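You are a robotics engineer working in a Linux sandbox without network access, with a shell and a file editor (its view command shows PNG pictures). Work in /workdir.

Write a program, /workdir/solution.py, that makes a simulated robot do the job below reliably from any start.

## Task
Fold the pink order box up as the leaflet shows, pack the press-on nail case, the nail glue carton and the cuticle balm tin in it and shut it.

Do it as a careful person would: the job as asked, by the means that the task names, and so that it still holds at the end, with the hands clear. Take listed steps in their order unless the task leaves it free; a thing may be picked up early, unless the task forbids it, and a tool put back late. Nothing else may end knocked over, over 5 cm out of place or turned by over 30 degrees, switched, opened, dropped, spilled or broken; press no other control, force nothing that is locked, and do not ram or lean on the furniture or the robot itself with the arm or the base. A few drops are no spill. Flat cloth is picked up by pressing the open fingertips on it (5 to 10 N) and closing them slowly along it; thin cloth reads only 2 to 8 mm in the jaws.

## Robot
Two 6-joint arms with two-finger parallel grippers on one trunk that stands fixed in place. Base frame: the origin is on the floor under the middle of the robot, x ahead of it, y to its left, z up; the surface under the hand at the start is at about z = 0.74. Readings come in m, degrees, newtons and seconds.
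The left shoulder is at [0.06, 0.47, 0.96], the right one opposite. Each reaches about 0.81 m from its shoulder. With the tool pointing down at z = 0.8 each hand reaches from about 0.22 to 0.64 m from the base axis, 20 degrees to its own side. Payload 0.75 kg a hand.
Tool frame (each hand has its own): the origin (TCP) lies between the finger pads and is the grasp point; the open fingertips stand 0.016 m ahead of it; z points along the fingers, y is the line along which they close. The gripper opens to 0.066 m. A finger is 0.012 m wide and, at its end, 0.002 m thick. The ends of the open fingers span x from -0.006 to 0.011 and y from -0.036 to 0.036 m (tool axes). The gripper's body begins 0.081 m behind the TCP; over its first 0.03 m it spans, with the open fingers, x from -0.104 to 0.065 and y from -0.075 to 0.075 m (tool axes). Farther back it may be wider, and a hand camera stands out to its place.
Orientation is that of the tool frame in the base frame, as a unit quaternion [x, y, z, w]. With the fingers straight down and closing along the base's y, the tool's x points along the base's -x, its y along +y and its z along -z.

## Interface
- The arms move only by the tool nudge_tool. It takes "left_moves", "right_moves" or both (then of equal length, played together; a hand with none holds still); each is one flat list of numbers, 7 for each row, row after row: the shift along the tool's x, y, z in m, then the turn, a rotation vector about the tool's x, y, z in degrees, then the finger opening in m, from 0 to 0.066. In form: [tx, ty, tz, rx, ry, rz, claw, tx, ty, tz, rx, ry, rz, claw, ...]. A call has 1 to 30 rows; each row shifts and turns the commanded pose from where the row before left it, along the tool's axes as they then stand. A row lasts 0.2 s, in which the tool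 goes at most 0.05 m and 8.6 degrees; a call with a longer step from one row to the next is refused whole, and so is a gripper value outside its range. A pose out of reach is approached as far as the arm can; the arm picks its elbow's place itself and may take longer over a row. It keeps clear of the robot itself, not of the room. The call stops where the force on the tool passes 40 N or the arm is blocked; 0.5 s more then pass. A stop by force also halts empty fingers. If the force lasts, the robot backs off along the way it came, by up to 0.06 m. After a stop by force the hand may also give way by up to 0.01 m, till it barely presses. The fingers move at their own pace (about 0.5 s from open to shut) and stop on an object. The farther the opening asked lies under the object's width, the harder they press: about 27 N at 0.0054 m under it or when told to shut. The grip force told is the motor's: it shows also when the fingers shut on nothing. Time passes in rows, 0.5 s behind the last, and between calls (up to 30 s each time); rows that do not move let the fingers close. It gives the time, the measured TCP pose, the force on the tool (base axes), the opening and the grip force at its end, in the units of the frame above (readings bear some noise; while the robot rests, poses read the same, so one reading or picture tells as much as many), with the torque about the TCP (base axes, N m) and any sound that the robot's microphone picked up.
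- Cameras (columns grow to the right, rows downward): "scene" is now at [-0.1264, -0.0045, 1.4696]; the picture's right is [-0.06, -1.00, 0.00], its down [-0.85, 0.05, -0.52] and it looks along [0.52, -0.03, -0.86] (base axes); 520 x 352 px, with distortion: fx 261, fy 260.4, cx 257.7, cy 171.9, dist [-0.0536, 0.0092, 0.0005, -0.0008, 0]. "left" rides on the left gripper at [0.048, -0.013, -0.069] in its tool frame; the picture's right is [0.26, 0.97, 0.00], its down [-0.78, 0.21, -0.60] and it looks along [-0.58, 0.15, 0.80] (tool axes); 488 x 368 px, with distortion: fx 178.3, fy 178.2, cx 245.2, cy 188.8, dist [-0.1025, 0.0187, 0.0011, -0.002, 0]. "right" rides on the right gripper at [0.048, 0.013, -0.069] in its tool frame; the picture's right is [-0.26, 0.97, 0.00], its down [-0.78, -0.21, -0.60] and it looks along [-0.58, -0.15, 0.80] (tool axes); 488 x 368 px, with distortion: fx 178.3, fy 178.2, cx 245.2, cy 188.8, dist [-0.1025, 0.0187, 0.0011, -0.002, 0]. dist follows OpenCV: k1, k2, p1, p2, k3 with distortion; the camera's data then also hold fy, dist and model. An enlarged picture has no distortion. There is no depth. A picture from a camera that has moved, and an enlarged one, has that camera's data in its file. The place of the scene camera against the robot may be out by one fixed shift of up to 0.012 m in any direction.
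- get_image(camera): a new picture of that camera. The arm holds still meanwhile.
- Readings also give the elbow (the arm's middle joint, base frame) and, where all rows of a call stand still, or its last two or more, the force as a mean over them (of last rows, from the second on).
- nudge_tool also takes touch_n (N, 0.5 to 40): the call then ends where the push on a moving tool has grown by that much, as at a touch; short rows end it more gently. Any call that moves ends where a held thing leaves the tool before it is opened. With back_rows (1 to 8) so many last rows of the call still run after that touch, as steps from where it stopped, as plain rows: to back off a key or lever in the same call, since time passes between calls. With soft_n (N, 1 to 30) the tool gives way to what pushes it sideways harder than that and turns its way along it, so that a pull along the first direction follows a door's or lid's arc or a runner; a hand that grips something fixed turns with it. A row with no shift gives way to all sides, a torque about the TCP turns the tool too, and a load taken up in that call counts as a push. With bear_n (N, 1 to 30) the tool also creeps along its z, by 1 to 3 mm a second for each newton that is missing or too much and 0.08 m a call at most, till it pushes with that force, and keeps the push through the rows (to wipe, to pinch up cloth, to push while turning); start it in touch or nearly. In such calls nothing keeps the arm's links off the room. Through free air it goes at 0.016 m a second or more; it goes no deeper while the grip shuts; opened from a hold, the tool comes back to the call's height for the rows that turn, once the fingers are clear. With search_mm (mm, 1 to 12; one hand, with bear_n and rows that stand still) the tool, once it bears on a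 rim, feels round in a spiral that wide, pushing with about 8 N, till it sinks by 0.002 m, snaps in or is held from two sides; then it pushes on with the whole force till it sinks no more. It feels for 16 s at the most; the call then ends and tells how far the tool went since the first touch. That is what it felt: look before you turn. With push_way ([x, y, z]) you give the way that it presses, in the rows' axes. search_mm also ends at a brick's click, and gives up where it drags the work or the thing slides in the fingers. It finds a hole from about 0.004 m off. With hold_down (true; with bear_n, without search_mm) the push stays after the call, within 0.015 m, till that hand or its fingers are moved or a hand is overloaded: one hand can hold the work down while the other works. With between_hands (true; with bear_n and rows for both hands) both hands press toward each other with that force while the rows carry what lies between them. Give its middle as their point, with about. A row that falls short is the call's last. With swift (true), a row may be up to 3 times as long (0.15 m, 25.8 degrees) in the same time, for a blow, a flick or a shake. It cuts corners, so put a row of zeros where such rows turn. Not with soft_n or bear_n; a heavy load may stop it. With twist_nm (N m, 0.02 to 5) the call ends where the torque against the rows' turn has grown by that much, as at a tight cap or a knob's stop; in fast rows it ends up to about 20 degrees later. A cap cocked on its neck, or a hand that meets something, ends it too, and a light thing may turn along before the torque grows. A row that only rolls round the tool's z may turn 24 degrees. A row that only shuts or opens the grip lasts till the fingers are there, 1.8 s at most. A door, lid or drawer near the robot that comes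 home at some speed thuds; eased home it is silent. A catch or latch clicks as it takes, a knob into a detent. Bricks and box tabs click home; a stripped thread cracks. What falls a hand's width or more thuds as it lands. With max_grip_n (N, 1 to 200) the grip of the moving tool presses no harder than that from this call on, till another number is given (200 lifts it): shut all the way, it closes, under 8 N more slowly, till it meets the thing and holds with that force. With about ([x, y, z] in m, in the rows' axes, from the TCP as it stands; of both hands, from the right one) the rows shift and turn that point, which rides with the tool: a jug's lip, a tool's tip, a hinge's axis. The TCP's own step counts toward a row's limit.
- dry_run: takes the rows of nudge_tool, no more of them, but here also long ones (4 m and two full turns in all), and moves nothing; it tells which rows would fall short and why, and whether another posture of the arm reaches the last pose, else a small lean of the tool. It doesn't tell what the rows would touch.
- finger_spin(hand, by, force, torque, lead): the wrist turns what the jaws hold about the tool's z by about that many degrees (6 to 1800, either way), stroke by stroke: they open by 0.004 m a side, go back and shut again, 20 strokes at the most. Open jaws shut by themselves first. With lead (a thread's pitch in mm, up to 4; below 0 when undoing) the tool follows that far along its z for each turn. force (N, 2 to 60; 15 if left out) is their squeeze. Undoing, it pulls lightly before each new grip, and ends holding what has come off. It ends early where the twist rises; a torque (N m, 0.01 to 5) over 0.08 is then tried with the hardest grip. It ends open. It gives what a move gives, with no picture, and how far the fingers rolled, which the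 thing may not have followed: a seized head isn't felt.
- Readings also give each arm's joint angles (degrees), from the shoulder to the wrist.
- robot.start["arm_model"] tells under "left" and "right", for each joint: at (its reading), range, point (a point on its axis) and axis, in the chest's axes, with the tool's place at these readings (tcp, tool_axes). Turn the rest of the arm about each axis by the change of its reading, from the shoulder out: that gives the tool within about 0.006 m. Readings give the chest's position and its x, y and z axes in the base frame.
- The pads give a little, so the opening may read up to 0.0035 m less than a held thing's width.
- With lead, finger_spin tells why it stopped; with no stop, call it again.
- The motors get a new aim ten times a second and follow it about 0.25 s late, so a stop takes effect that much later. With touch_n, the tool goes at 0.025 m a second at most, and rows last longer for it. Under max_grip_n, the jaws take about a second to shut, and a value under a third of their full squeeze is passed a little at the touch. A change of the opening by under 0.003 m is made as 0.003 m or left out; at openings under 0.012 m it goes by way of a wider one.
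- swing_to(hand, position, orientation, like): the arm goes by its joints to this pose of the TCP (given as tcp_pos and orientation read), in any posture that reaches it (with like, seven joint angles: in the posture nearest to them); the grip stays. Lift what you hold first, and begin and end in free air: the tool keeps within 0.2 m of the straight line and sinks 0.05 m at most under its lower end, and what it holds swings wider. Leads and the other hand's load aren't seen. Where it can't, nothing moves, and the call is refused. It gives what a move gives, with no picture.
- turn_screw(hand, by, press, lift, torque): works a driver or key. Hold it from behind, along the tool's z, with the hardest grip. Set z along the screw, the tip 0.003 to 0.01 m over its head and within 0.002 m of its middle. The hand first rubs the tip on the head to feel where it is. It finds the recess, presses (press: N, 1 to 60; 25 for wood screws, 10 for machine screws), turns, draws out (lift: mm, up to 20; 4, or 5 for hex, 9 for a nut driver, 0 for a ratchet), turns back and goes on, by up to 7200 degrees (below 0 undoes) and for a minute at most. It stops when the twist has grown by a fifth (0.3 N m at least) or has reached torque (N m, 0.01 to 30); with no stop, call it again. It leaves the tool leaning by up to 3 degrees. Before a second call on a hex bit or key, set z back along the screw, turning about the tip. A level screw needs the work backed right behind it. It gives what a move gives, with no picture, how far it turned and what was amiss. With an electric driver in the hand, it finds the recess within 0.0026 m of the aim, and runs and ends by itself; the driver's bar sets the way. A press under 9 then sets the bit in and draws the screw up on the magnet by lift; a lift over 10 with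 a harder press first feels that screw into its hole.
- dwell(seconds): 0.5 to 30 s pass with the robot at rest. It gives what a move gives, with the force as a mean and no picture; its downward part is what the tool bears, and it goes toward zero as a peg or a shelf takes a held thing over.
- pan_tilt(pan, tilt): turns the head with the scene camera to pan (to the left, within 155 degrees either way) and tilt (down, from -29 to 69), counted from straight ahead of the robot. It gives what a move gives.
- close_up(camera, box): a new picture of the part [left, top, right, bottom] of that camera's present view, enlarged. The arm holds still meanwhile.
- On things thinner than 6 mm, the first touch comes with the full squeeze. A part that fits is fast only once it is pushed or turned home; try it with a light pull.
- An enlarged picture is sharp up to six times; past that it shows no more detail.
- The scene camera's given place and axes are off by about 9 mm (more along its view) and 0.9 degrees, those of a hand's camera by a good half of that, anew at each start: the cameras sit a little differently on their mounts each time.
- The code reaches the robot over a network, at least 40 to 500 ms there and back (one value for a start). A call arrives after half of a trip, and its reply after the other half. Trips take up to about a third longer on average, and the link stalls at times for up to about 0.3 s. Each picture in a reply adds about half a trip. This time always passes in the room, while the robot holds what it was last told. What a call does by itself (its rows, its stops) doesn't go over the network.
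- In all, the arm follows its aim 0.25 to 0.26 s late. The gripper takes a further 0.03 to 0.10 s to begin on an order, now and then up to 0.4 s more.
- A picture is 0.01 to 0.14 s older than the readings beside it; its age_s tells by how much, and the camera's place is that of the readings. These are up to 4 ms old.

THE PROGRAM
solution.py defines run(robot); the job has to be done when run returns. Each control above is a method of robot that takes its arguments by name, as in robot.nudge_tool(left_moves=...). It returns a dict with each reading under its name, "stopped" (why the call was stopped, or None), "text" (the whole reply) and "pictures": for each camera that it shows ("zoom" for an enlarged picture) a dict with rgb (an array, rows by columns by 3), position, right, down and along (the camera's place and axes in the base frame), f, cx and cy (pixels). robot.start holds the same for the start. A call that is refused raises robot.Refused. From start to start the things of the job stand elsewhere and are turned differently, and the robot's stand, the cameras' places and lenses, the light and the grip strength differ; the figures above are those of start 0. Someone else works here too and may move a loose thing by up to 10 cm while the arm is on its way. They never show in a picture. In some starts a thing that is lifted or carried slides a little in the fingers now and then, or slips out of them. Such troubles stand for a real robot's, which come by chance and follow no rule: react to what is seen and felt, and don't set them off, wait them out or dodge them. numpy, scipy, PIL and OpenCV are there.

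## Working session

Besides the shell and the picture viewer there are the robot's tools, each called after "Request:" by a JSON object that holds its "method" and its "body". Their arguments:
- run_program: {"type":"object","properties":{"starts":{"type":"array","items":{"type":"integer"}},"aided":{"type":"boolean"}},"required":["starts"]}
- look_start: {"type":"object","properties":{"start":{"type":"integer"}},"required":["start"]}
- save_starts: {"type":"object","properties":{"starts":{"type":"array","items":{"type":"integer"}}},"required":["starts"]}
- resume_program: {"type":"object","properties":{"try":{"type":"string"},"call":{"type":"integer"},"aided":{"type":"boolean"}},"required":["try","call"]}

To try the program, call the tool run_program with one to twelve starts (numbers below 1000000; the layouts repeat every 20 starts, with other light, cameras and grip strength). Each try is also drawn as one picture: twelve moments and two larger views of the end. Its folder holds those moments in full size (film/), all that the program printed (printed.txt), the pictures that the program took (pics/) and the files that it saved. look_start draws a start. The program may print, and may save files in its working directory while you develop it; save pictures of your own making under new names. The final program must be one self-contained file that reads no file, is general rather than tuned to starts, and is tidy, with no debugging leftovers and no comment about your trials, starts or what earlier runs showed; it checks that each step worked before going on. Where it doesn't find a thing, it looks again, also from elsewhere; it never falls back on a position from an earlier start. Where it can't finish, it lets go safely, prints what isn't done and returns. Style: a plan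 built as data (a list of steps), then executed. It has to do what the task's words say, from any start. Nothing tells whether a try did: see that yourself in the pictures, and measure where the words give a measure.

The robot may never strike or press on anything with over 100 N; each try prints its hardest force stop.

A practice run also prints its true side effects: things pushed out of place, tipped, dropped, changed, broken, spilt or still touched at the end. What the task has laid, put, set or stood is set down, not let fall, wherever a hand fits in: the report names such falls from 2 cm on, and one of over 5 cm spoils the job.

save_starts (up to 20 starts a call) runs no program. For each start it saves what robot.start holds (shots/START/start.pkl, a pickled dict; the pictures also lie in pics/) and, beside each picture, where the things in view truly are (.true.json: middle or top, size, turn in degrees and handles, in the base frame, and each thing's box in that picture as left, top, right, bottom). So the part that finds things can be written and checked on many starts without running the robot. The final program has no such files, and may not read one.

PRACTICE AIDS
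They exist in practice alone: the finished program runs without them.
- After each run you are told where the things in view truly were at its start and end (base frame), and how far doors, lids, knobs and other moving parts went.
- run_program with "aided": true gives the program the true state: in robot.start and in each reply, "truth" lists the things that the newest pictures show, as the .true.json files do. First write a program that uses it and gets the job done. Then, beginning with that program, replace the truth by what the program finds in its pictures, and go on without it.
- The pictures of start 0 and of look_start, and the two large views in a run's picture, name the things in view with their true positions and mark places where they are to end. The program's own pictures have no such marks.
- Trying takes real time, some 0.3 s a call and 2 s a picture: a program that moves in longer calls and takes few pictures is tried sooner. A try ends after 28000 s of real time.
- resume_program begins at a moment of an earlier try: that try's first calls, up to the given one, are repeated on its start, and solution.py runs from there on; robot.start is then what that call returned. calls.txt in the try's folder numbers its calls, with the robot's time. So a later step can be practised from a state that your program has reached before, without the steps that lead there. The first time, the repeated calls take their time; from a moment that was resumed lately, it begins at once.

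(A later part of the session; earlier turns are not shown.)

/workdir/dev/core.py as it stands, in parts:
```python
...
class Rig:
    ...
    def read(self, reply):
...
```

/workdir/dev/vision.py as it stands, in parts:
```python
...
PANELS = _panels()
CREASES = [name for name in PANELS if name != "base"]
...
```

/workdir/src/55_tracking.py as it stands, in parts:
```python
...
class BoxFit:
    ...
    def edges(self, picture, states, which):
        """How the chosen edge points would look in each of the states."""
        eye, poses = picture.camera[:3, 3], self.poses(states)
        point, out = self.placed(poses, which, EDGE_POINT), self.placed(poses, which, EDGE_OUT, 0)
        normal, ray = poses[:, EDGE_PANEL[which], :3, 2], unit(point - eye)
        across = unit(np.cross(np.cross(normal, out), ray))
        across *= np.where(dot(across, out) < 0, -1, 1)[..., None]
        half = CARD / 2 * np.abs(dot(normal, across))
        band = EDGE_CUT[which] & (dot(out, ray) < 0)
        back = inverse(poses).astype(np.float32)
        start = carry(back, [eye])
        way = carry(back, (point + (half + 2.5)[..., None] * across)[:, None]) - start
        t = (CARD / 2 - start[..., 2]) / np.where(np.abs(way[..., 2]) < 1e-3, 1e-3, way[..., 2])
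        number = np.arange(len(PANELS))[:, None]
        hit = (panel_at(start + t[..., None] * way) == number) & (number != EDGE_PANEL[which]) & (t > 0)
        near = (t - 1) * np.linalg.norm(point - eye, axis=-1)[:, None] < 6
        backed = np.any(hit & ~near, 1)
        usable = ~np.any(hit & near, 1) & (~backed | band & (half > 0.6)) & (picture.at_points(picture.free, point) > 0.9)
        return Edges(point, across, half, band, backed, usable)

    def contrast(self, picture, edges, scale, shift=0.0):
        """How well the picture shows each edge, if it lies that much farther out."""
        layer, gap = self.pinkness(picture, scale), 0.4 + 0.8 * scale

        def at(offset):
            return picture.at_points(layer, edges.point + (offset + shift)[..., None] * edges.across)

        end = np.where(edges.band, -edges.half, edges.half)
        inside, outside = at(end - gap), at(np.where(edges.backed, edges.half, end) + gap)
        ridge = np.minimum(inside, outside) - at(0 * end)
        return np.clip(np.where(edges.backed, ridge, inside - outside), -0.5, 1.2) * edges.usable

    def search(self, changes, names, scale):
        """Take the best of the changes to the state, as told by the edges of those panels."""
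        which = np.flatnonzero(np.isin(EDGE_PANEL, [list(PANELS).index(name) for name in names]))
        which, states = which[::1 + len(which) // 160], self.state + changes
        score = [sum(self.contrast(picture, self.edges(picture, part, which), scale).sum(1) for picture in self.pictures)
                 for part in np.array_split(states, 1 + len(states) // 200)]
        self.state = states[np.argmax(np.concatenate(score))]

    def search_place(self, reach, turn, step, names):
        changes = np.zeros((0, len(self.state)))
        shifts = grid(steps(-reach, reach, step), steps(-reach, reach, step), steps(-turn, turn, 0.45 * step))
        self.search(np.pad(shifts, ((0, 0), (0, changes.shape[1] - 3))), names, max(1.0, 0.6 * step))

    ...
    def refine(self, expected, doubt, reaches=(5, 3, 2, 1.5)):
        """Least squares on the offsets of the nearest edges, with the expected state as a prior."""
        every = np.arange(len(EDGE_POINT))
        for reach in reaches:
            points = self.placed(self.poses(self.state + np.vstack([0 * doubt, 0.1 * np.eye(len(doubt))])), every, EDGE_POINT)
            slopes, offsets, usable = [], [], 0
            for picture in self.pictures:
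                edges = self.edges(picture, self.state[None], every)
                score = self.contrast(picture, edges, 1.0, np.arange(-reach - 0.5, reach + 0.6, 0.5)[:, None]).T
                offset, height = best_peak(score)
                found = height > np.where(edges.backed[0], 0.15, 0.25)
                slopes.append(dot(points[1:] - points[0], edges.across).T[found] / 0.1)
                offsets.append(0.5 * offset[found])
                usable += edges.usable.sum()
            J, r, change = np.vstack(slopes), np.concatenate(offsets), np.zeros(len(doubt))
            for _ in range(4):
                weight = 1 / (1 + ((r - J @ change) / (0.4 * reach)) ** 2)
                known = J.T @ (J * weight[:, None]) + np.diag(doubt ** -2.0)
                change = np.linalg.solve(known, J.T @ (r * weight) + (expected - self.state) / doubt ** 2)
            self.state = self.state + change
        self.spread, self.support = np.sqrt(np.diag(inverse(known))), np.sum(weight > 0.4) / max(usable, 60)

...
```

```bash
cd /workdir && sed -n 290,540p dev/debug.py; cat build.py; cat e.py
```

```text
def friction_lift(job, h, flip, C, u, L, k, R, preload, top=34, release=True):
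    rad = lambda th: u * cs(th)[0] + UP * cs(th)[1]; tan = lambda th: rad(th + 90); out = C + (L + 5.6) * u - 1.3 * UP
    go(job, h, flip, [(out + 8 * UP, R, 66)], settle=1)
    go(job, h, flip, [(out, R, 66, -6 * UP)], speed=30, rest=1, tag='down'); dz = (tip_now(job, h, flip) - out)[2] * UP
    go(job, h, flip, [(out - 5 * u + dz, R, 58, -preload * u - 2 * UP)], speed=30, rest=3, tag='edge', max_grip_n=200)
    go(job, h, flip, [(C + dz + (L + 0.6) * rad(th) - 1.2 * tan(th), R, 58, -preload * rad(th / 2) + min(th, 14 + 0.4 * (th - 14)) * k / L * tan(th)) for th in (1, 2, 4, 6, *np.arange(9, top + 1, 3.))], rest=1, tag='lifted'); peek(job, h)
    if not release: return dz
    go(job, h, flip, [(C + dz + (L + 0.6) * rad(th), R, 58, -3 * rad(th)) for th in (0.8 * top, 0.55 * top)] + [(C + dz + (L + 6) * rad(0.45 * top), R, 66, 0 * UP)]); peek(job, h)
    return dz
def fold_panel(job, h, name, at, heading, L, k, top, wait, spots, tilt=10, preload=8, finish=True):
    g = 'left' if h == 'right' else 'right'
    u = rot_z(heading)[:, 0]; C = np.r_[at, 1.5]; r = L - 10; rad = lambda th: u * cs(th)[0] + UP * cs(th)[1]; tan = lambda th: rad(th + 90)
    def way(th, pitch, dz=0):
        t = np.interp(th, [20, 70], [2.4, tilt]); psi = min(t + 5.7, 90 - th); edge = C + L * rad(th) - 2 * tan(th); d = min(10, (edge[2] - 1.5) / max(cs(psi)[0], 0.1))
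        return edge - d * rad(90 - psi) + dz, jaws(heading + 180, t, pitch), float(np.interp(th, [45, 90], [58, 36]))
    out = C + (L + 5.6) * u - 1.3 * UP
    p, f, W = choose_work(job, h, lambda p: [(out, jaws(heading + 180, 2.4, p), 66)] + [way(th, p) for th in np.linspace(20, top, 7)])
    hold_at(job, g, choose_hold(job, g, W + [(pose([0, 0, 50]) @ T, o) for T, o in W[::3]], spots, [{name: a} for a in (0, 90, 120, top)])[0])
    R = jaws(heading + 180, 2.4, p); th0 = job.angles[name]; dz = 0
    job.hop(h, job.box @ tip_pose((out if th0 < 20 else way(th0 - 12, p)[0]) + 60 * UP, R, 66, f), 66.)
    for attempt in range(4):
        if job.angles[name] > 6: break
        dz = friction_lift(job, h, f, C, u, L, k, R, preload, 38)
    th0 = job.angles[name]
    if th0 < 6: raise Trouble('no lift')
    force = lambda th: (8 + 0.4 * th) * k / np.interp(th, [60, 85], [L, r]) * tan(th) - np.interp(th, [30, 60], [4, 0]) * rad(th)
    go(job, h, f, [(out + 2.5 * UP + dz, R, 66) if th0 < 20 else way(th0 - 12, p)], settle=1)
    go(job, h, f, [(*way(th, p, dz), force(th) * (th > th0) - 3 * u * (th == th0 < 20)) for th in np.linspace(th0, top, 26)], rest=2, tag='swept', max_grip_n=200); peek(job, h)
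    if wait: job.rig.read(job.rig.robot.dwell(seconds=wait)); peek(job, h)
    go(job, h, f, [(*way(th, p)[:2], 36, 0 * UP) for th in np.arange(top - 10, 0.6 * top - 25, -10)]); P, R, o = way(0.6 * top - 25, p); go(job, h, f, [(P + 10 * u + 60 * UP, R, 36)])
    unhold(job, g); away(job, h); away(job, g); look(job)
def front(job):
    h='left'; x0=0.
    u=np.array([0,-1.,0]); C=np.array([x0,-66.6,1.5]); L=97.2
    def W(rows,p): return [(np.array([x0,r[0],r[1]]),jaws(90,r[2],p),r[3],np.array([0,*(r[4:] or (0,0))],float)) for r in rows]
    curl=[(-161,3,2.4,66,4,0),(-155,13,5,66,4,1),(-147,25,8,66,4,1),(-137,37,8,66,3,1),(-122,48,5,66,2,1),(-105,55,2.4,66,2,0),(-92,52,2.4,66,2,-1),(-85,46,2.4,66,1,-1)]
    back=[(-100,58,2.4,66),(-135,55,10,66),(-130,20,18,66),(-122,4,18,66)]
    sweep=[(-114,4,18,66,4,0),(-111,9,18,66,4,4),(-106,16,21,66,4,5),(-100,23,24,66,4,5),(-92,29,27,66,5,4),(-84,34,30,66,6,3),(-76,37,33,66,7,1),(-68.1,39,36,66,8,-1)]
    roll=[(-68.1,z,r,o,f,g) for z,r,o,f,g in ((39,36,43,8,-1),(30,32,42,8,-4),(28,20,39,7,-6),(27,8,36,5,-7),(24,2,31,3,-7),(20,0,24,2,-6),(16,0,16,0,-5),(14.5,0,9,0,-3))]
    p,f,Ws=choose_work(job,h,lambda p:W([(-170,0,2.4,66)]+curl+back+sweep+roll,p))
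    hold_at(job,'right',choose_hold(job,'right',Ws,[(x,y) for x in (-50,0,50) for y in (20,35)])[0])
    R=jaws(90,2.4,p); out=C+(L+5.6)*u
    job.hop(h,job.box@tip_pose(out+60*UP,R,66,f),66.)
    for k in range(3):
        friction_lift(job,h,f,np.array([x0,-114,1.5]),u,49.8,4,R,7,42)
        if job.angles['top']>6: break
    go(job,h,f,[(out+3*UP,R,66)],settle=1)
    go(job,h,f,W(curl[:6],p),tag='c1'); peek(job,h)
    if job.angles['top']<20: return
    go(job,h,f,W(curl[6:],p),tag='c2',rest=1); peek(job,h)
    job.rig.robot.dwell(seconds=10)
    go(job,h,f,W(back,p),settle=1); peek(job,h)
    a=job.rig.arms['right']; job.rig.move('right',[a.target],push=job.box[:3,:3]@[0,-5,-18])
    checkpoint(job,'curled')
    go(job,h,f,W(sweep[:4],p),tag='s1',speed=40); peek(job,h)
    go(job,h,f,W(sweep[4:],p),tag='s2',speed=40,rest=2); peek(job,h)
    checkpoint(job,'front up')
    for i,j in ((0,1),(1,2),(2,4),(4,6),(6,8)):
        go(job,h,f,W(roll[i:j],p),tag=f'r{j}',speed=30,rest=2); peek(job,h)
    job.rig.grip(h,0); print(job.rig.arms[h].gap); peek(job,h)
    job.rig.grip(h,30); peek(job,h)
    checkpoint(job,'rolled')
def carry2(job, h, places):
    a = job.rig.arms[h]; path = [np.array(job.place)]
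    for p in places: path += list(np.linspace(path[-1], p, 5)[1:])
    Bs = np.array([on_table(*p) for p in path]); best = None
    for at, heading in (((-81.5, 0), 180), ((81.5, 0), 0), ((0, -63.2), 90)):
        for pitch in (0, 10, -10, 20, -20):
            for flip in (0, 1):
                R = jaws(heading, 0, pitch) @ rot_z(180 * flip); T = pose(np.r_[at, 23.] - R @ TIP, R); W = Bs @ T; q = a.joints_for(W)
                v = min(2 * a.slack(q).min() - 99 * (np.abs(np.diff(q, axis=0)).max() > 90), plate_gap(carry(W, hand_points(36))).min(), 30) - 0.2 * abs(pitch)
                if best is None or v > best[0]: best = (v, at, pitch, flip, T)
    print('carry', best[:4]); T = best[4]; a.tip = TIP
    job.hop(h, job.box @ pose([0, 0, 60]) @ T, 36.); run_poses(job, h, [(T, 36)], settle=1); job.rig.grip(h, 0, max_grip_n=200)
    job.rig.move(h, list(Bs @ pose([0, 0, 3]) @ T), speed=70, rest=1); job.place = path[-1]; job.rig.settle(h)
    job.rig.grip(h, 36); run_poses(job, h, [(pose([0, 0, 60]) @ T, 36)]); away(job, h); look(job)
def fold2(job, h, name, c, top, wait, spots):
    g = 'left' if h == 'right' else 'right'
    p, f, W = choose_work(job, h, lambda p: [c.beside(p)] + [c.behind(p, th)[:3] for th in np.linspace(20, top, 7)])
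    hold_at(job, g, choose_hold(job, g, W + [(pose([0, 0, 50]) @ T, o) for T, o in W[::3]], spots, [{name: a} for a in (0, 90, 120, top)])[0])
    hand = Hand(job, h, f, g); hand.hop(c.beside(p, 60)); felt = c
    try:
        if job.angles[name] < 12: felt = c.lift(hand, p); peek(job, h); print('felt', felt.at - c.at)
        felt.sweep(hand, p, job.angles[name], top, wait)
    except Trouble as e: print(e); peek(job, h); unhold(job, h)
    unhold(job, g); away(job, h); away(job, g); look(job)
def lid_state(e): return {'back': e / 1.87, 'lid': e * 0.72 / 1.87, 'flap': e * 0.15 / 1.87}
def lid_way(e, x, pitch, overlap, P=0., roll=2.4):
    M = panel_poses(lid_state(e))['flap']; edge = carry(M, [x, 275.5, 0.3]); along = lambda a: np.array([0, cos(a), sin(a)])
    chord = edge - [x, 66.6, 1.5]; L = np.linalg.norm(chord); chord /= L; b = e / 1.87
    lean = min(roll + 5.7, 90 - e)
    return edge - overlap * along(90 - lean), jaws(-90, roll, pitch), 62., -P * chord + 9 * min(b, 8.4 + 0.4 * b) / L * np.cross([1, 0, 0], chord)
def raise_lid(job, h, x=0., top=142):
    g = 'left' if h == 'right' else 'right'
    p, f, W = choose_work(job, h, lambda p: [lid_way(e, x, p, 0 if e < 60 else 24)[:3] for e in np.linspace(0, top, 8)])
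    hold_at(job, g, choose_hold(job, g, W, [(x, y) for x in (-40, 0, 40) for y in (-30, -15, 0)], [lid_state(e) for e in np.arange(90, top + 6, 5)])[0])
    hand = Hand(job, h, f, g); R = jaws(-90, 2.4, p); out = np.array([x, 282, 0.2])
    hand.hop((out + 60 * UP, R, 66.)); hand.go([(out + 8 * UP, R, 66.)], settle=True); hand.go([(out, R, 66., -5 * UP)], speed=30, rest=1)
    dz = (hand.tip - out)[2] * UP; P = 4.
    w = lid_way(0, x, p, 0, P); hand.go([(w[0] + dz, w[1], w[2], w[3] - 2 * UP)], speed=30, rest=3); print('edge', hand.tip - w[0], job.rig.reply[h + '_grasp_force'])
    def run(es, speed=50):
        ws = [lid_way(e, x, p, np.interp(e, [56, 82], [0, 24]), np.interp(e, [50, 85], [P, 0])) for e in es]
        hand.go([(w[0] + dz, *w[1:]) for w in ws], speed=speed); print(es[-1], 'err', (hand.tip - ws[-1][0] - dz).round(1), 'grip', job.rig.reply[h + '_grasp_force']); peek(job, h)
    run([1, 2, 4, 8, 12, 16, 20], 30); run(np.arange(24, 57, 4.)); run(np.arange(59, 84, 3.)); run(np.linspace(88, top, 12))
    job.rig.dwell(10); look(job, 'scene', False)
    hand.go([lid_way(e, x, p, 24)[:3] for e in np.linspace(top - 8, 65, 10)], speed=90)
    w = lid_way(65, x, p, 24); hand.go([(w[0] + [0, 5, 70], *w[1:3])], speed=120); look(job)
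def wing_pose(angles, sx, phi, flip, up=0, tilt=27, r=31, y=206):
    name = ('left' if sx < 0 else 'right') + ' wing'
    zt = -np.array([sx * sin(tilt), cos(tilt), 0]); yt = np.array([0, 0, 1 - 2. * flip]); R = np.stack([np.cross(yt, zt), yt, zt], 1)
    return panel_poses(dict(angles, **{name: phi}))[name] @ pose(np.array([sx * (77 + r), y, 1.5]) - R @ [4, 0, 15 + up], R)
def twist_wing(job, h, sx, top=152, wait=30, flip=None, e=85):
    name = ('left' if sx < 0 else 'right') + ' wing'; p0 = job.angles[name]; rest = dict(job.angles); mid = dict(rest)
    more = e - rest['back'] - rest['lid']; mid['back'] += more / 2; mid['lid'] += more / 2
    at = lambda p, f, up=0, A=mid: wing_pose(A, sx, p, f, up)
    sc = [score(job, h, [at(p, f) for p in np.linspace(p0, top, 8)], 20) for f in (0, 1)]; print(name, np.round(sc))
    f = int(np.argmax([min(s[0], s[1], 15) for s in sc])) if flip is None else flip
    job.rig.arms[h].tip = np.array([4., 0, 15])
    job.hop(h, job.box @ wing_pose(rest, sx, p0, f, 90, 5), 30.); run_poses(job, h, [(wing_pose(rest, sx, p0, f, 25, 15), 30), (at(p0, f, 0, rest), 30)], settle=1); peek(job, h)
    job.rig.grip(h, 0, max_grip_n=200); print('gap', job.rig.arms[h].gap)
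    for a, b in ((p0, 90), (95, 130), (135, top)):
        run_poses(job, h, [(at(p, f), 0) for p in np.linspace(a, b, int((b - a) / 5) + 2)], tag=str(b), rest=1); look(job, 'scene', False)
    job.rig.dwell(wait); peek(job, h)
    run_poses(job, h, [(at(p, f), 0) for p in np.linspace(top - 5, 90, 12)] + [(at(90, f, 0, rest), 0)]); job.rig.grip(h, 20); run_poses(job, h, [(wing_pose(rest, sx, 90, f, 25, 20), 20), (wing_pose(rest, sx, 90, f, 100, 5), 20)])
    look(job)
def lid_way2(rest, e, x, pitch, P=1.5):
    folded = rest['flap'] > 45; rest = dict(rest, flap=rest['flap'] * (not folded))
    e0 = rest['back'] + rest['lid'] + rest['flap']; t = np.clip((e - e0) / 70, 0, 1); nat = lid_state(e); nat0 = lid_state(e0)
    A = {k: nat[k] + (1 - t) * (rest[k] - nat0[k]) for k in nat}
    edge = carry(panel_poses(A)['lid'], [x, 238.6, 0.]) if folded else carry(panel_poses(A)['flap'], [x, 275.5, 0.3]); along = lambda a: np.array([0, cos(a), sin(a)])
    if folded: e -= A['flap']
    chord = edge - [x, 66.6, 1.5]; L = np.linalg.norm(chord); chord /= L; b = max(0, A['back'])
    roll = np.interp(e, [15, 70], [26, 2.4]); lean = min(roll + 5.7, 90 - e); overlap = min(24, (edge[2] - 2.5) / cos(lean)) if e < 60 else 24
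    return edge - overlap * along(90 - lean), jaws(-90, roll, pitch), 62., -P * chord * (e < 80) + 9 * min(b, 8.4 + 0.4 * b) / L * np.cross([1, 0, 0], chord)
def sweep_lid(job, h, x=0., top=142):
    g = 'left' if h == 'right' else 'right'; rest = dict(job.angles); e0 = rest['back'] + rest['lid'] + rest['flap'] * (rest['flap'] < 45)
    p, f, W = choose_work(job, h, lambda p: [lid_way2(rest, e, x, p)[:3] for e in np.linspace(e0, top, 8)])
    hand = Hand(job, h, f, g); w = lid_way2(rest, e0, x, p)
    hand.hop((w[0] + [0, 30, 60], *w[1:3])); hand.go([(w[0] + [0, 14, 2], *w[1:3])], settle=True); hand.go([w], speed=30, rest=1)
    def run(es, speed=60):
        ws = [lid_way2(rest, e, x, p) for e in es]
        hand.go(ws, speed=speed); print(es[-1], 'err', (hand.tip - ws[-1][0]).round(1), 'grip', job.rig.reply[h + '_grasp_force']); peek(job, h)
    run(np.arange(e0 + 2, 40, 4.)); run(np.arange(42, 84, 4.)); run(np.linspace(88, top, 12))
    job.rig.dwell(30); look(job, 'scene', False)
    hand.go([lid_way2(rest, e, x, p)[:3] for e in np.linspace(top - 8, 45, 10)], speed=90)
    w = lid_way2(rest, 45, x, p); hand.go([(w[0] + [0, 25, 0], *w[1:3]), (w[0] + [0, 25, 90], *w[1:3])], speed=120); look(job)
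def flap_way(rest, t, x, pitch, top=100., r=28.):
    A = {'back': rest['back'] * (1 - t), 'lid': rest['lid'] * (1 - t), 'flap': rest['flap'] + (top - rest['flap']) * t}
    M = panel_poses(A)['flap']; e = sum(A.values()); T = 2.5 * min(A['flap'], 8.4 + 0.4 * A['flap'])
    return carry(M, [x, 236.5 + r, 0.]), jaws(-90, 90 - e - 4 * min(1, 3 * t), pitch), 0., M[:3, 2] * 0.5 * T / r * t - 2 * t * UP
def fold_flap(job, h, x=0., top=165, wait=20):
    g = 'left' if h == 'right' else 'right'; rest = dict(job.angles); c = Crease((x, 236.5), 90, 38.4, 2.5)
    p, f, W = choose_work(job, h, lambda p: [flap_way(rest, t, x, p)[:3] for t in np.linspace(0, 1, 6)] + [c.behind(p, a)[:3] for a in (100, top)])
    hand = Hand(job, h, f, g); P, R, _, _ = flap_way(rest, 0, x, p); d = -R[:, 2]; P = P - R[:, 1] * 15
    hand.hop((P + 60 * d, R, 30.)); hand.go([(P, R, 30.)], settle=True); job.rig.grip(h, 0, max_grip_n=200); print('gap', hand.arm.gap)
    def run(ws, tag, speed=60):
        hand.go(ws, speed=speed, rest=1); print(tag, 'err', (hand.tip - ws[-1][0]).round(1), 'grip', job.rig.reply[h + '_grasp_force'], hand.arm.gap); look(job, 'scene', False)
    run([flap_way(rest, t, x, p) for t in np.linspace(0.05, 0.5, 8)], 'half'); run([flap_way(rest, t, x, p) for t in np.linspace(0.55, 1, 8)], 'flat')
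    a, b = flap_way(rest, 1, x, p), c.behind(p, 100); b = (*b[:3], b[3] - 1 * UP)
    run([(a[0] + (b[0] - a[0]) * t, jaws(-90, -14 + 24 * t, p), 3 + 33 * t, a[3] + (b[3] - a[3]) * min(1, 3 * t)) for t in np.linspace(0.1, 1, 10)], 'open')
    run([c.behind(p, th) for th in np.linspace(105, 135, 6)], '135', 40); run([c.behind(p, th) for th in np.linspace(140, top, 6)], 'top', 40)
    job.rig.dwell(wait)
    run([c.behind(p, th)[:3] for th in np.arange(top - 10, 90, -10)], 'back')
    w = c.behind(p, 90); hand.go([(w[0] + [0, 8, 25], w[1], 50.), (w[0] + [0, 8, 100], w[1], 50.)], speed=100); look(job)


def shut_way(e, x, pitch, overlap=23.):
    b = np.interp(e, [0, 110, 130, 150, 180], [0, 70, 82, 88, 89]); M = panel_poses({'back': b, 'lid': e - b})['lid']; roll = np.interp(e, [40, 90, 130, 170], [36, 10, 10, 22])
    lean = min(roll - 22, 90 - e); P = carry(M, [x, 238., -1.5]) - overlap * np.array([0, sin(lean), cos(lean)]) + [0, 1.5, 0]; T = 9 * (8.4 + 0.4 * b) * np.interp(e, [45, 120], [0, 1])
    return P, jaws(-90, roll, pitch), 0., M[:3, 2] * T / 280
def top_hold(job, h, work, states):
    a = job.rig.arms[h]; V = [(x, az, t, sp) for x in (-25, 0, 25) for t in (25, 32, 38, 45) for az in range(30, 151, 15) for sp in range(0, 360, 15)]
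    Ts = np.array([pose(np.r_[x, -63., 49.] - R @ lowtip(R, 0, 0), R) for x, az, t, sp in V for R in [aim(az, t, sp)]])
    W = job.box @ Ts; slack = a.slack(a.joints_for(W))
    other = shut_hand_gap(Ts, np.vstack([carry(T, hand_points(o, 30)) for T, o in work]))
    pts = np.vstack([raised_points(dict(job.angles, **s)) for s in states]); walls = shut_hand_gap(Ts, pts[(pts[:, 1] > -57.5) & (pts[:, 2] > 52)])
    plate = plate_gap(carry(W, hand_points(0))); across = np.abs(Ts[:, 1, 0]) / np.hypot(Ts[:, 0, 0], Ts[:, 1, 0])
    m = np.stack([2 * slack, other - 5, walls * 1.5, plate - 5], 1); v = np.minimum(m.min(1), 15) + 0.05 * np.minimum(m, 40).sum(1) - 0.1 * np.array([x[2] for x in V]) - 99 * (across < 0.7)
    k = v.argmax(); print('   top hold', V[k], 'slack,other,walls,plate', np.array([slack[k], other[k], walls[k], plate[k]]).round()); return Ts[k]
def shut_plan(job, h, x):
    g = 'left' if h == 'right' else 'right'; e0 = job.angles['back'] + job.angles['lid']
    p, f, W = choose_work(job, h, lambda p: [shut_way(e, x, p)[:3] for e in np.linspace(e0, 180, 10)])
    return p, f, top_hold(job, g, W, [{'back': b, 'lid': e - b} for e in np.arange(120, 181, 4) for b in [np.interp(e, [0, 130, 150, 163, 180], [0, 70, 77, 81, 89])]])
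def shut(job, h, x=0.):
    g = 'left' if h == 'right' else 'right'; e0 = job.angles['back'] + job.angles['lid']; p, f, H = shut_plan(job, h, x)
    a = job.rig.arms[g]; job.rig.move(g, [a.target], push=[0, 0, 0]); job.rig.move(g, [pose([0, 0, 110]) @ a.target])
    hold_at(job, g, H, 10); look(job)
    hand = Hand(job, h, f, g); w = shut_way(e0, x, p); hand.hop((w[0] + [0, 30, 70], *w[1:3])); hand.go([(w[0] + [0, 20, 0], *w[1:3])], settle=True)
    def run(es, speed=60):
        ws = [shut_way(e, x, p) for e in es]
        hand.go(ws, speed=speed, rest=1); print(es[-1], 'err', (hand.tip - ws[-1][0]).round(1)); look(job, 'scene', False)
    run(np.arange(e0, 96, 5.)); run(np.arange(100, 126, 5.))
    run(np.arange(128, 141, 3.)); run(np.arange(143, 158, 3.)); checkpoint(job, 'above')
    ws = [shut_way(e, x, p) for e in (158, 160, 163, 167, 170)]
    hand.go([(w[0] + [0, d, 0], *w[1:]) for w, d in zip(ws, (5, 11, 16, 19, 19))], speed=60, rest=1); look(job, 'scene', False)
    assert job.rig.robot.truth['pink order box lid']['now'] > 76; run(np.arange(172, 181, 2.)); checkpoint(job, 'down')
    w = shut_way(180, x, p)
    for F in (8, 14, 20):
        hand.go([(*w[:3], -F * UP)], rest=3); print(F, (hand.tip - w[0]).round(1)); look(job, 'scene', False)
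    hand.go([w[:3]]); hand.go([shut_way(e, x, p)[:3] for e in (175, 170, 165, 160)], rest=2); look(job)
def bend_way(rest, t, x, pitch, top, low):
    e0 = rest['back'] + rest['lid']; k = 1 + (low / e0 - 1) * t
    A = {'back': rest['back'] * k, 'lid': rest['lid'] * k, 'flap': rest['flap'] + (top - rest['flap']) * t}
    M = panel_poses(A)['flap']; e = sum(A.values())
    return carry(M, [x, 236.5 + 22, 0.]), jaws(-90, 90 - e - 4 * min(1, 3 * t), pitch), 0.
def bend_flap(job, h, x=0., top=105, low=30):
    rest = dict(job.angles); way = lambda t, p: bend_way(rest, t, x, p, top, low)
    p, f, W = choose_work(job, h, lambda p: [way(t, p) for t in np.linspace(0, 1, 6)])
    hand = Hand(job, h, f, None); P, R, _ = way(0, p); d = -R[:, 2]; P = P - R[:, 1] * 15
    hand.hop((P + 60 * d, R, 30.)); hand.go([(P, R, 30.)], settle=True); job.rig.grip(h, 0, max_grip_n=200); print('gap', hand.arm.gap)
    hand.go([way(t, p) for t in np.linspace(0.05, 1, 16)], rest=1); look(job, 'scene', False); job.rig.dwell(3)
    w = bend_way(rest, 1, x, p, 0.6 * (top - 14) + 3, 75); hand.go([w]); look(job, 'scene', False)
    P, R, _ = w; hand.go([(P - R[:, 1] * 15, R, 30.)], speed=30, rest=2); hand.go([(P - R[:, 1] * 15 - 45 * R[:, 2], R, 30.)]); look(job)
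def back_for(e): return np.interp(e, [0, 110, 130, 150, 180], [0, 68, 80, 87, 88])
def over_way(e, x, pitch, s=34.):
    b = back_for(e); M = panel_poses({'back': b, 'lid': e - b})['lid']; roll = np.interp(e, [40, 70, 120, 145], [14, 2.4, 2.4, 10]); lean = min(roll + 5.7, 90 - e)
    return carry(M, [x, 237., -0.5]) - s * np.array([0, sin(lean), cos(lean)]), jaws(-90, roll, pitch), 66., M[:3, 2] * np.interp(e, [60, 140], [0, 1.])
def tuck_way(e, f, x, pitch, s=34., r=25.):
    b = back_for(e); M = panel_poses({'back': b, 'lid': e - b, 'flap': f}); B = carry(M['lid'], [x, 237 - s, -0.5]); A = carry(M['flap'], [x, 236.5 + r, -0.5])
    d = A - B; return B, jaws(-90, np.degrees(np.arctan2(d[2], -d[1])), pitch), np.linalg.norm(d) - 1.2, M['lid'][:3, 2] * 1.
def tuck_plan(job, x, p):
    e0 = job.angles['back'] + job.angles['lid']; f0 = job.angles['flap']
    one = [over_way(e, x, p) for e in np.linspace(e0, 150, 16)]
    two = [tuck_way(e, f, x, p) for e, f in zip(np.linspace(151, 158, 8), np.linspace(f0 - 8, 108, 8))]
    three = [tuck_way(e, 108, x, p) for e in (160, 162, 164, 166)]
    four = [(tuck_way(e, 108, x, p)[0], jaws(-90, roll, p), o, -F * UP) for e, roll, o, F in ((167, -20, 40, 1), (168, -10, 48, 1), (170, 0, 52, 1), (173, 6, 52, 2), (176, 8, 52, 2), (180, 8, 52, 3))]
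    return one, two, three, four
def tuck(job, h, x=0., hold=True):
    g = 'left' if h == 'right' else 'right'
    p, f, W = choose_work(job, h, lambda p: [w[:3] for part in tuck_plan(job, x, p) for w in part[::2]])
    one, two, three, four = tuck_plan(job, x, p)
    a = job.rig.arms[g]; job.rig.move(g, [a.target], push=[0, 0, 0]); job.rig.move(g, [pose([0, 0, 110]) @ a.target])
    if hold: hold_at(job, g, top_hold(job, g, W, [{'back': back_for(e), 'lid': e - back_for(e), 'flap': fl} for e, fl in ((130, 58), (140, 58), (150, 58), (154, 80), (158, 105))]), 8)
    else: away(job, g)
    hand = Hand(job, h, f, None); w = one[0]; hand.hop((w[0] + [0, 20, 90], *w[1:3])); hand.go([(w[0] + [0, 14, 0], *w[1:3])], settle=True)
    def run(ws, tag, speed=50):
        hand.go(ws, speed=speed, rest=2); print(tag, 'err', (hand.tip - ws[-1][0]).round(1), 'gap', hand.arm.gap, job.rig.reply[h + '_grasp_force']); look(job, 'scene', False)
    run(one[:6], 'a'); run(one[6:11], 'b')
    run(one[11:], 'c'); checkpoint(job, 'over')
    run(two[:4], 'd', 25); run(two[4:], 'e', 25); run(three, 'f', 25)
    T = job.rig.robot.truth; assert T['pink order box lid flap']['now'] > 88
    run(four[:3], 'g', 25); run(four[3:], 'h', 25); w = four[-1]
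    run([(*w[:3], -8 * UP)], 'press'); hand.go([w[:3]]); run([(w[0] + 40 * UP, *w[1:3])], 'off'); job.rig.dwell(60); look(job)
"""build.py exp.py [run_dir call] : glue dev files + experiment (+ saved state) into solution.py"""
import sys,base64,zlib,os
parts=[f for f in ('dev/core.py','dev/vision.py','dev/space.py','dev/job.py','dev/moves.py') if os.path.exists(f)]
s='\n\n'.join(open(f).read() for f in parts)+open('dev/debug.py').read()
if len(sys.argv)>2:
    s+=f"SAVED_CALL={sys.argv[3]}\nSAVED='"+base64.b64encode(zlib.compress(open(f'runs/{sys.argv[2]}/ck_{sys.argv[3]}.pkl','rb').read())).decode()+"'\n"
open('solution.py','w').write(s+open(sys.argv[1]).read())
def run(robot):
    job=restore(robot); h,g='right','left'; x=0.; p=0; hand=Hand(job,h,0,g); a=job.rig.arms[g]
    def run(ws, tag, speed=30):
        hand.go(ws, speed=speed, rest=2); print(tag, 'err', (hand.tip - ws[-1][0]).round(1), 'gap', hand.arm.gap, job.rig.reply[h + '_grasp_force']); look(job, 'scene', False)
    def W(e,f,F=None):
        w=tuck_way(e,f,x,p,50,27); F=2.5*max(0,f-58)/27*0.8 if F is None else F
        return w[0],w[1],min(66,w[2]),np.array([0,F,0.])
    run([W(149,58),W(151,66),W(152,75)],'d')
    run([W(153,85),W(154,95),W(155,105)],'e')
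    run([W(157,110),W(159,112)],'f')
    run([W(161,112),W(163,112)],'in')
    checkpoint(job,'in')
    assert job.rig.robot.truth['pink order box lid flap']['now']>88
    B=lambda e: W(e,112)[0]
    w=W(163,112)
    run([(B(164),w[1],w[2]+6,-1*UP),(B(166),jaws(-90,-8,p),60,-1*UP)],'open')
    run([(B(e),jaws(-90,r,p),o,-F*UP) for e,r,o,F in ((168,0,60,1),(170,5,60,1),(173,10,60,2),(176,10,60,2),(180,10,60,3))],'down')
    w=(B(180),jaws(-90,10,p),60.)
    run([(*w,-8*UP)],'press'); checkpoint(job,'pressed'); hand.go([w]); run([(w[0]+40*UP,*w[1:])],'off'); job.rig.dwell(60); look(job)
```

```bash
cd /workdir && python3 - <<'E'
s=open('src/55_tracking.py').read()
s=s.replace("poses[:, EDGE_PANEL[which], :3, 2]","poses[..., :3, 2][:, EDGE_PANEL[which]]")
s=s.replace("""        changes = np.zeros((0, len(self.state)))
""","").replace("(0, changes.shape[1] - 3)","(0, len(CREASES))")
open('src/55_tracking.py','w').write(s)
E
python3 t.py
```

```text
[  9.5   3.5 -16.7  -0.5   1.    0.2]
039_start5/pics/246_zoom.png 0.2s sup 0.72 [-0.2  0.7  0.1] {'right side': (-1.3, 0.4)}
039_start5/pics/271_zoom.png 0.2s sup 0.66 [-0.7  0.9 -0.6] {'right side': (-12.2, 0.5), 'right front ear': (12.4, 1.9), 'right back ear': (6.2, 0.8)}
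039_start5/pics/296_zoom.png 0.2s sup 0.64 [0.1 0.4 0.1] {'left front ear': (13.7, 0.6), 'right back ear': (1.4, 0.8)}
040_start5/pics/312_zoom.png 0.2s sup 0.79 [ 1.   0.8 -1. ] {'right front ear': (-1.5, 0.6), 'right back ear': (4.0, 0.9)}
040_start5/pics/336_zoom.png 0.2s sup 0.80 [ 0.4  0.4 -0.1] {'right front ear': (-1.3, 0.5), 'right back ear': (-88.5, 0.8)}
040_start5/pics/361_zoom.png 0.2s sup 0.83 [ 0.9  1.1 -0.2] {'left front ear': (-1.3, 0.8), 'left back ear': (-2.7, 0.6), 'right back ear': (-88.2, 0.9)}
040_start5/pics/386_zoom.png 0.2s sup 0.78 [ 0.   1.1 -0.3] {'left front ear': (-1.9, 0.9), 'left back ear': (-2.6, 0.6), 'right side': (-25.9, 0.4), 'right front ear': (-88.6, 0.5), 'right back ear': (-88.1, 1.5)}
040_start5/pics/408_zoom.png 0.2s sup 0.77 [ 0.8  0.9 -0.8] {'left front ear': (-17.8, 1.4), 'left back ear': (-2.7, 0.6), 'right front ear': (-92.4, 0.9), 'right back ear': (-88.1, 0.8)}
040_start5/pics/425_zoom.png 0.2s sup 0.66 [ 0.2  0.7 -0.6] {'left front ear': (-22.5, 1.4), 'left back ear': (-2.1, 0.8), 'right front ear': (-123.6, 20.0), 'right back ear': (-88.0, 0.8)}
045_start5/pics/516_zoom.png 0.2s sup 0.74 [ 0.6 -0.5 -0.2] {'left front ear': (-1.9, 1.1), 'right front ear': (-2.7, 0.8)}
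052_start5/pics/560_zoom.png 0.3s sup 0.59 [ 1.3  0.1 -0.2] {'lid': (-1.4, 1.4), 'flap': (1.6, 1.7), 'left front ear': (-1.9, 1.1), 'left wing': (2.8, 1.3), 'right front ear': (-2.2, 0.9), 'right wing': (-1.4, 1.8)}
054_start5/pics/629_zoom.png 0.3s sup 0.70 [ 1.2 -0.5  0. ] {'back': (-2.1, 1.0), 'lid': (3.1, 1.4), 'flap': (-1.5, 1.0), 'left front ear': (-2.0, 1.0), 'right front ear': (-2.5, 0.8)}
064_start5/pics/623_zoom.png 0.3s sup 0.61 [ 0.8 -0.4  0.1] {'left wing': (-1.3, 1.0), 'right front ear': (-2.4, 0.8)}
068_start5/pics/668_zoom.png 0.3s sup 0.54 [ 1.1 -0.4  0.1] {'flap': (-18.3, 0.6), 'left side': (2.9, 0.7), 'left front ear': (-2.1, 0.8), 'left wing': (26.7, 20.0), 'right front ear': (-2.3, 0.9), 'right wing': (-9.4, 0.8)}
```

View /workdir/v/a.png

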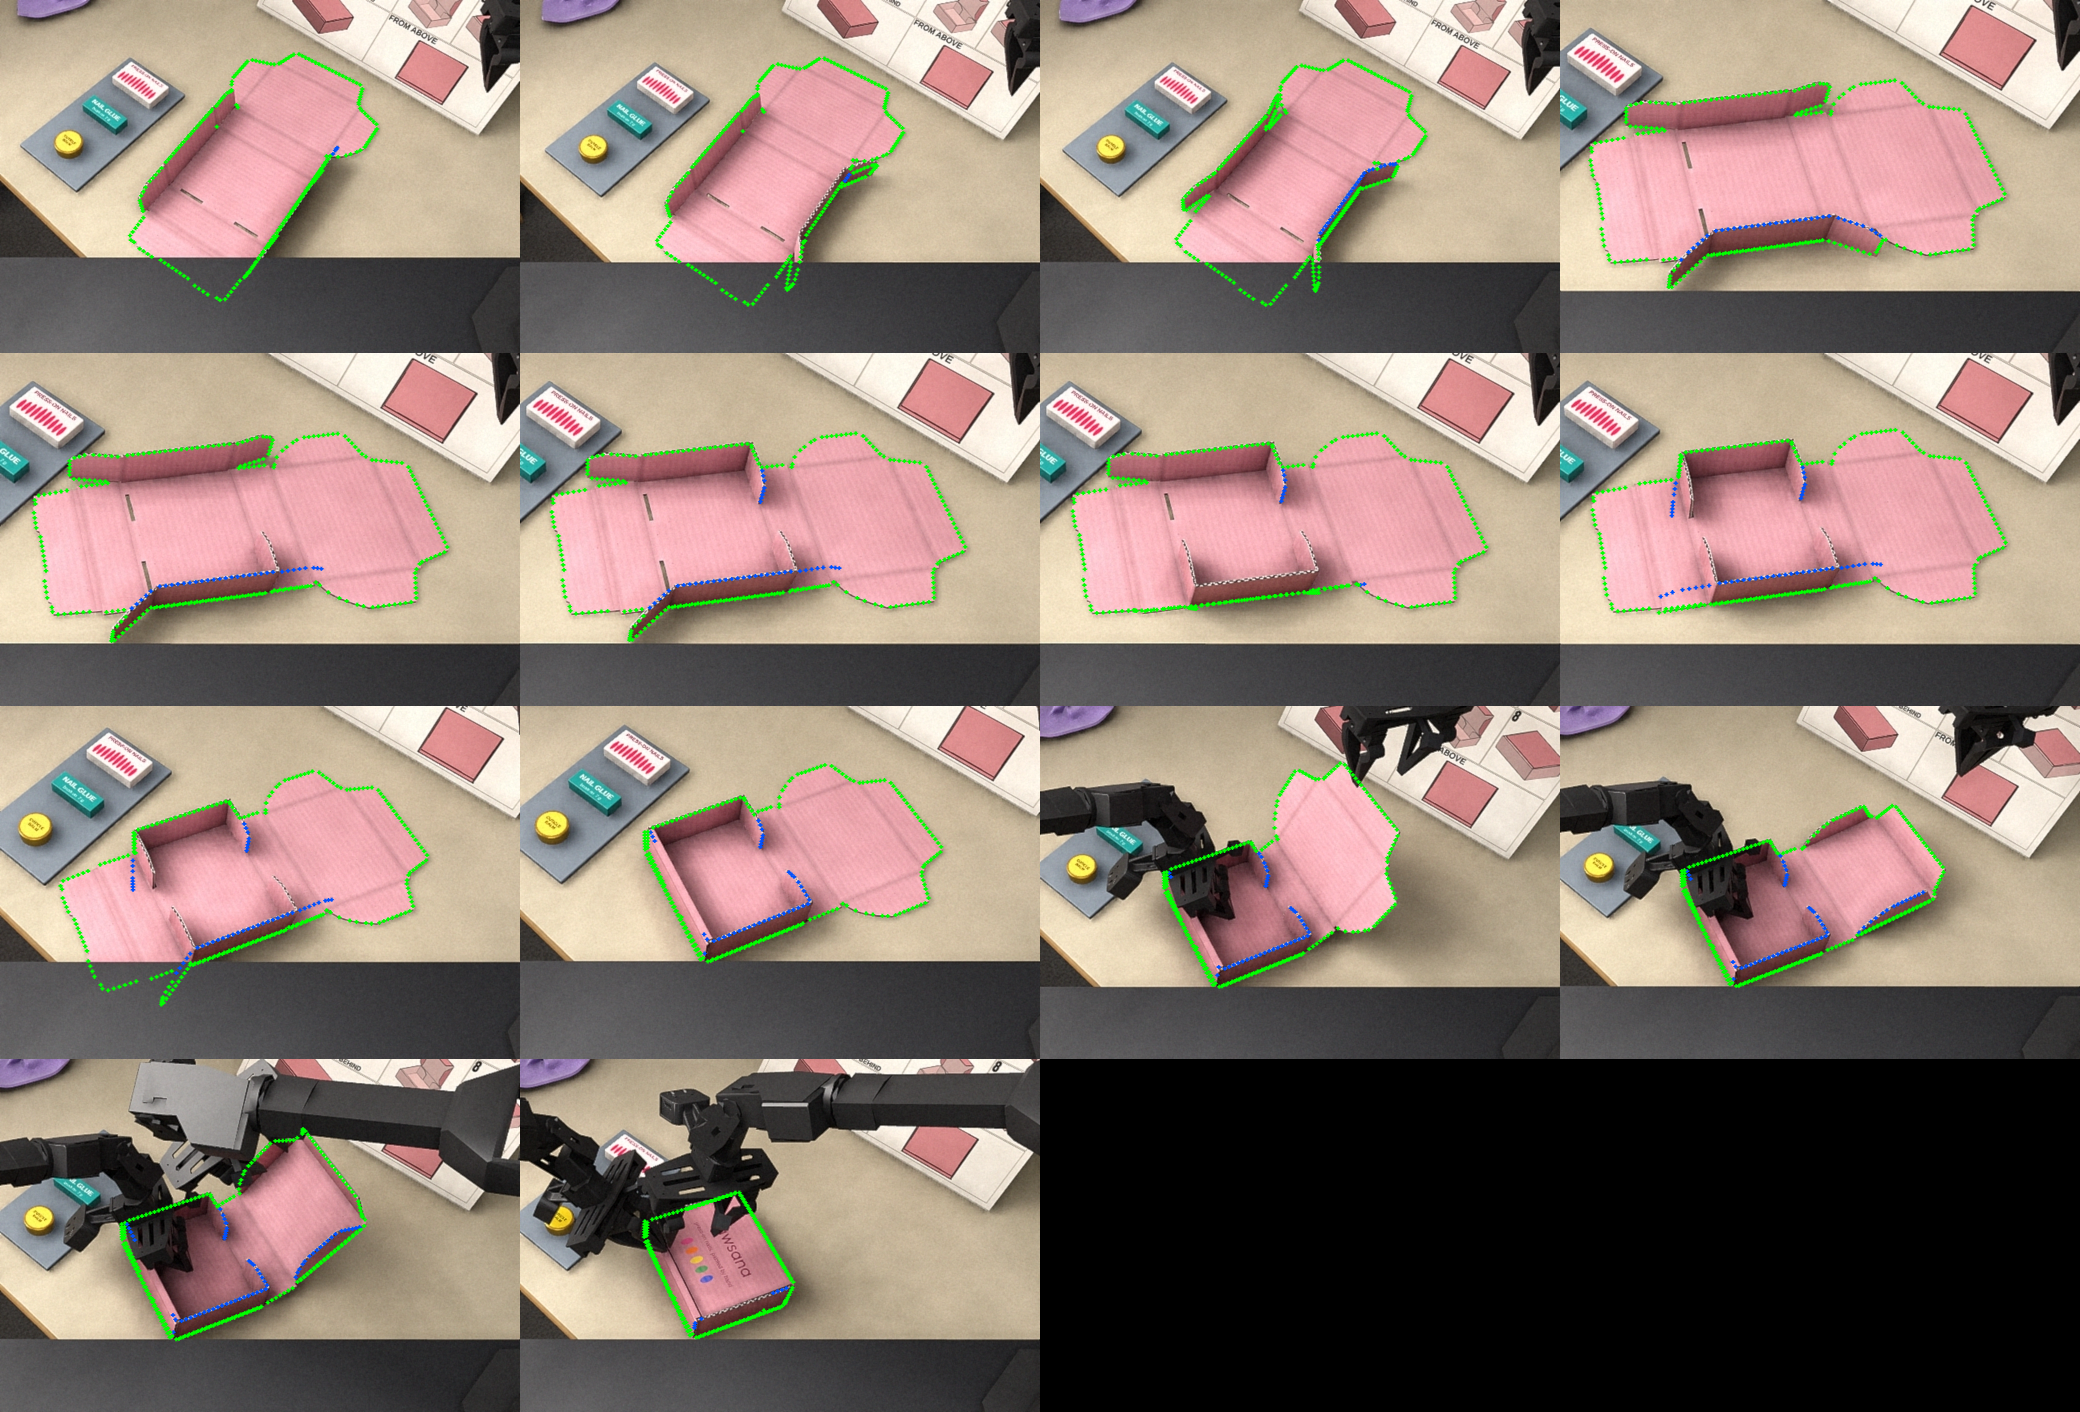

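```bash
cd /workdir && grep -n SEE runs/040_start5/printed.txt | head -40; ls runs/040_start5/pics | tr '\n' ' '
```

```text
3:   SEE 258 scene box [0.352, -0.163, 0.742] -171.0 tilt 0; right back ear -33.6; left back ear -13.4; right side 92.3; left side 86.0; right front ear -33.9
10:   SEE 280 scene box [0.353, -0.164, 0.742] -172.0 tilt 0; right back ear 90.0; right side 87.7
17:   SEE 303 scene box [0.353, -0.166, 0.742] -172.0 tilt 0; left back ear 90.3
24:   SEE 327 scene box [0.354, -0.167, 0.742] -172.0 tilt 0; right side 86.8; right front ear 90.6
31:   SEE 347 scene box [0.357, -0.169, 0.742] -171.0 tilt 0; left front ear 88.7
35:   SEE 364 scene box [0.317, -0.113, 0.742] -158.0 tilt 0
45:   SEE 382 left box [0.319, -0.112, 0.741] -158.0 tilt 0; inner wall 18.7; wall top 19.7
46:   SEE 384 left front wall 0.6; inner wall 5.7; wall top 6.2
48:   SEE 388 left box [0.321, -0.113, 0.741] -157.0 tilt 0; front wall 23.5; inner wall 27.2; wall top 47.6
50:   SEE 390 left front wall 18.8; inner wall 23.9; wall top 91.6
51:   SEE 395 left front wall 8.3; inner wall 11.6; wall top 55.0
54:   SEE 398 left box [0.322, -0.113, 0.741] -157.0 tilt 0; front wall 30.3
56:   SEE 400 left right front ear 92.6; front wall 90.6; left front ear 92.9
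59:   SEE 402 left right front ear 95.7; left front ear 94.8; wall top 56.6
61:   SEE 404 left right front ear 100.5; left front ear 99.2; inner wall 12.7; wall top 66.9
63:   SEE 406 left right side 89.6; left side 89.6; right front ear 92.0; front wall 89.6; left front ear 92.0; inner wall 37.9; wall top 92.6
66:   SEE 408 left box [0.322, -0.112, 0.741] -157.0 tilt 0; right side 90.3; left side 90.3; front wall 90.5; inner wall 53.6; wall top 97.5
68:   SEE 410 left box [0.32, -0.109, 0.742] -157.0 tilt 0; right front ear 89.5; front wall 88.7; left front ear 89.5; inner wall 62.9; wall top 96.1
70:   SEE 412 left inner wall 64.1; wall top 95.2
71:   SEE 414 left box [0.32, -0.109, 0.741] -157.0 tilt 0; inner wall 57.4
297_zoom.json 297_zoom.png 312_zoom.json 312_zoom.png 336_zoom.json 336_zoom.png 361_zoom.json 361_zoom.png 386_zoom.json 386_zoom.png 408_zoom.json 408_zoom.png 425_zoom.json 425_zoom.png 444_left.json 444_left.png 446_left.json 446_left.png 450_left.json 450_left.png 452_left.json 452_left.png 458_left.json 458_left.png 461_left.json 461_left.png 463_left.json 463_left.png 465_left.json 465_left.png 467_left.json 467_left.png 469_left.json 469_left.png 471_left.json 471_left.png 473_left.json 473_left.png 475_left.json 475_left.png 477_left.json 477_left.png 
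```

```bash
cd /workdir && python3 - <<'E'
s=open('src/55_tracking.py').read()
s=s.replace("""        return np.clip(np.where(edges.backed, ridge, inside - outside), -0.5, 1.2) * edges.usable""","""        return np.clip(np.where(edges.backed, (1 + scale) * ridge, inside - outside), -0.2, 1.0) * edges.usable""")
s=s.replace("""        which = np.flatnonzero(np.isin(EDGE_PANEL, [list(PANELS).index(name) for name in names]))
        which, states = which[::1 + len(which) // 160], self.state + changes
        score = [sum(self.contrast(picture, self.edges(picture, part, which), scale).sum(1) for picture in self.pictures)
                 for part in np.array_split(states, 1 + len(states) // 200)]
        self.state = states[np.argmax(np.concatenate(score))]
""","""        which = np.flatnonzero(np.isin(EDGE_PANEL, [list(PANELS).index(name) for name in names]))
        states = self.state + changes
        rough = [self.score(part, which[::1 + len(which) // 160], scale) for part in np.array_split(states, 1 + len(states) // 200)]
        states = states[np.argsort(np.concatenate(rough))[-80:]]
        self.state = states[np.argmax(self.score(states, np.arange(len(EDGE_POINT)), scale))]
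""")
s=s.replace('''    def search(self, changes''','''    def score(self, states, which, scale):
        seen = [(picture, self.edges(picture, states, which)) for picture in self.pictures]
        return sum((self.contrast(picture, edges, scale) - 0.25 * edges.usable).sum(1) for picture, edges in seen)

    def search(self, changes''')
s=s.replace("found = height > np.where(edges.backed[0], 0.15, 0.25)","found = height > 0.25")
open('src/55_tracking.py','w').write(s)
E
python3 t.py
```

```text
[  9.5   3.5 -16.7  -0.5   1.    0.2]
039_start5/pics/246_zoom.png 0.8s sup 0.72 [-0.2  0.7  0.1] {'right side': (-1.3, 0.4)}
039_start5/pics/271_zoom.png 0.8s sup 0.68 [-0.6  0.7 -0.6] {'right front ear': (-1.6, 1.5), 'right back ear': (2.7, 0.8)}
039_start5/pics/296_zoom.png 0.8s sup 0.66 [0.1 0.5 0.1] {'left front ear': (13.8, 0.6), 'right side': (-1.2, 0.3), 'right front ear': (140.1, 20.0), 'right back ear': (1.6, 0.8)}
040_start5/pics/312_zoom.png 0.8s sup 0.81 [ 1.   0.9 -1. ] {'right front ear': (-1.5, 0.6), 'right back ear': (4.0, 0.9)}
040_start5/pics/336_zoom.png 0.8s sup 0.81 [ 0.3  0.4 -0.1] {'right front ear': (-1.2, 0.5), 'right back ear': (-2.0, 0.9)}
040_start5/pics/361_zoom.png 0.8s sup 0.84 [ 0.9  1.1 -0.2] {'left front ear': (-1.2, 0.8), 'left back ear': (-2.8, 0.6), 'right front ear': (-1.2, 0.5), 'right back ear': (-88.1, 0.9)}
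040_start5/pics/386_zoom.png 0.8s sup 0.81 [ 0.3  1.1 -0.3] {'left front ear': (-1.3, 0.8), 'left back ear': (-2.6, 0.5), 'right front ear': (3.2, 0.8), 'right back ear': (-88.2, 0.9)}
040_start5/pics/408_zoom.png 0.8s sup 0.76 [ 0.8  0.7 -0.8] {'left front ear': (3.4, 0.5), 'left back ear': (-2.5, 0.6), 'right front ear': (-92.4, 0.9), 'right back ear': (-88.1, 0.8)}
040_start5/pics/425_zoom.png 0.8s sup 0.70 [ 0.4  0.5 -0.6] {'left front ear': (3.4, 0.5), 'left back ear': (-2.5, 0.8), 'right front ear': (2.9, 0.8), 'right back ear': (-88.1, 0.8)}
045_start5/pics/516_zoom.png 0.3s sup 0.74 [ 0.6 -0.5 -0.2] {'left front ear': (-1.5, 1.2), 'right front ear': (-2.7, 0.8)}
052_start5/pics/560_zoom.png 0.8s sup 0.61 [ 1.3  0.1 -0.2] {'lid': (-1.3, 1.4), 'flap': (1.7, 1.7), 'left front ear': (-1.9, 1.1), 'left wing': (2.9, 1.3), 'right front ear': (-2.2, 0.9), 'right wing': (-1.2, 1.8)}
054_start5/pics/629_zoom.png 0.8s sup 0.70 [ 1.2 -0.5  0. ] {'back': (-2.2, 1.0), 'lid': (3.2, 1.4), 'flap': (-1.5, 1.0), 'left front ear': (-2.0, 1.0), 'right front ear': (-2.5, 0.7)}
064_start5/pics/623_zoom.png 0.8s sup 0.61 [ 0.8 -0.4  0.1] {'left wing': (-1.3, 1.0), 'right front ear': (-2.4, 0.8)}
068_start5/pics/668_zoom.png 0.7s sup 0.52 [ 1.2 -0.5  0.1] {'lid': (-3.3, 3.9), 'flap': (-17.9, 0.8), 'left side': (2.9, 0.7), 'left front ear': (-2.2, 0.9), 'left wing': (-39.3, 20.0), 'right wing': (-11.5, 3.4)}
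```

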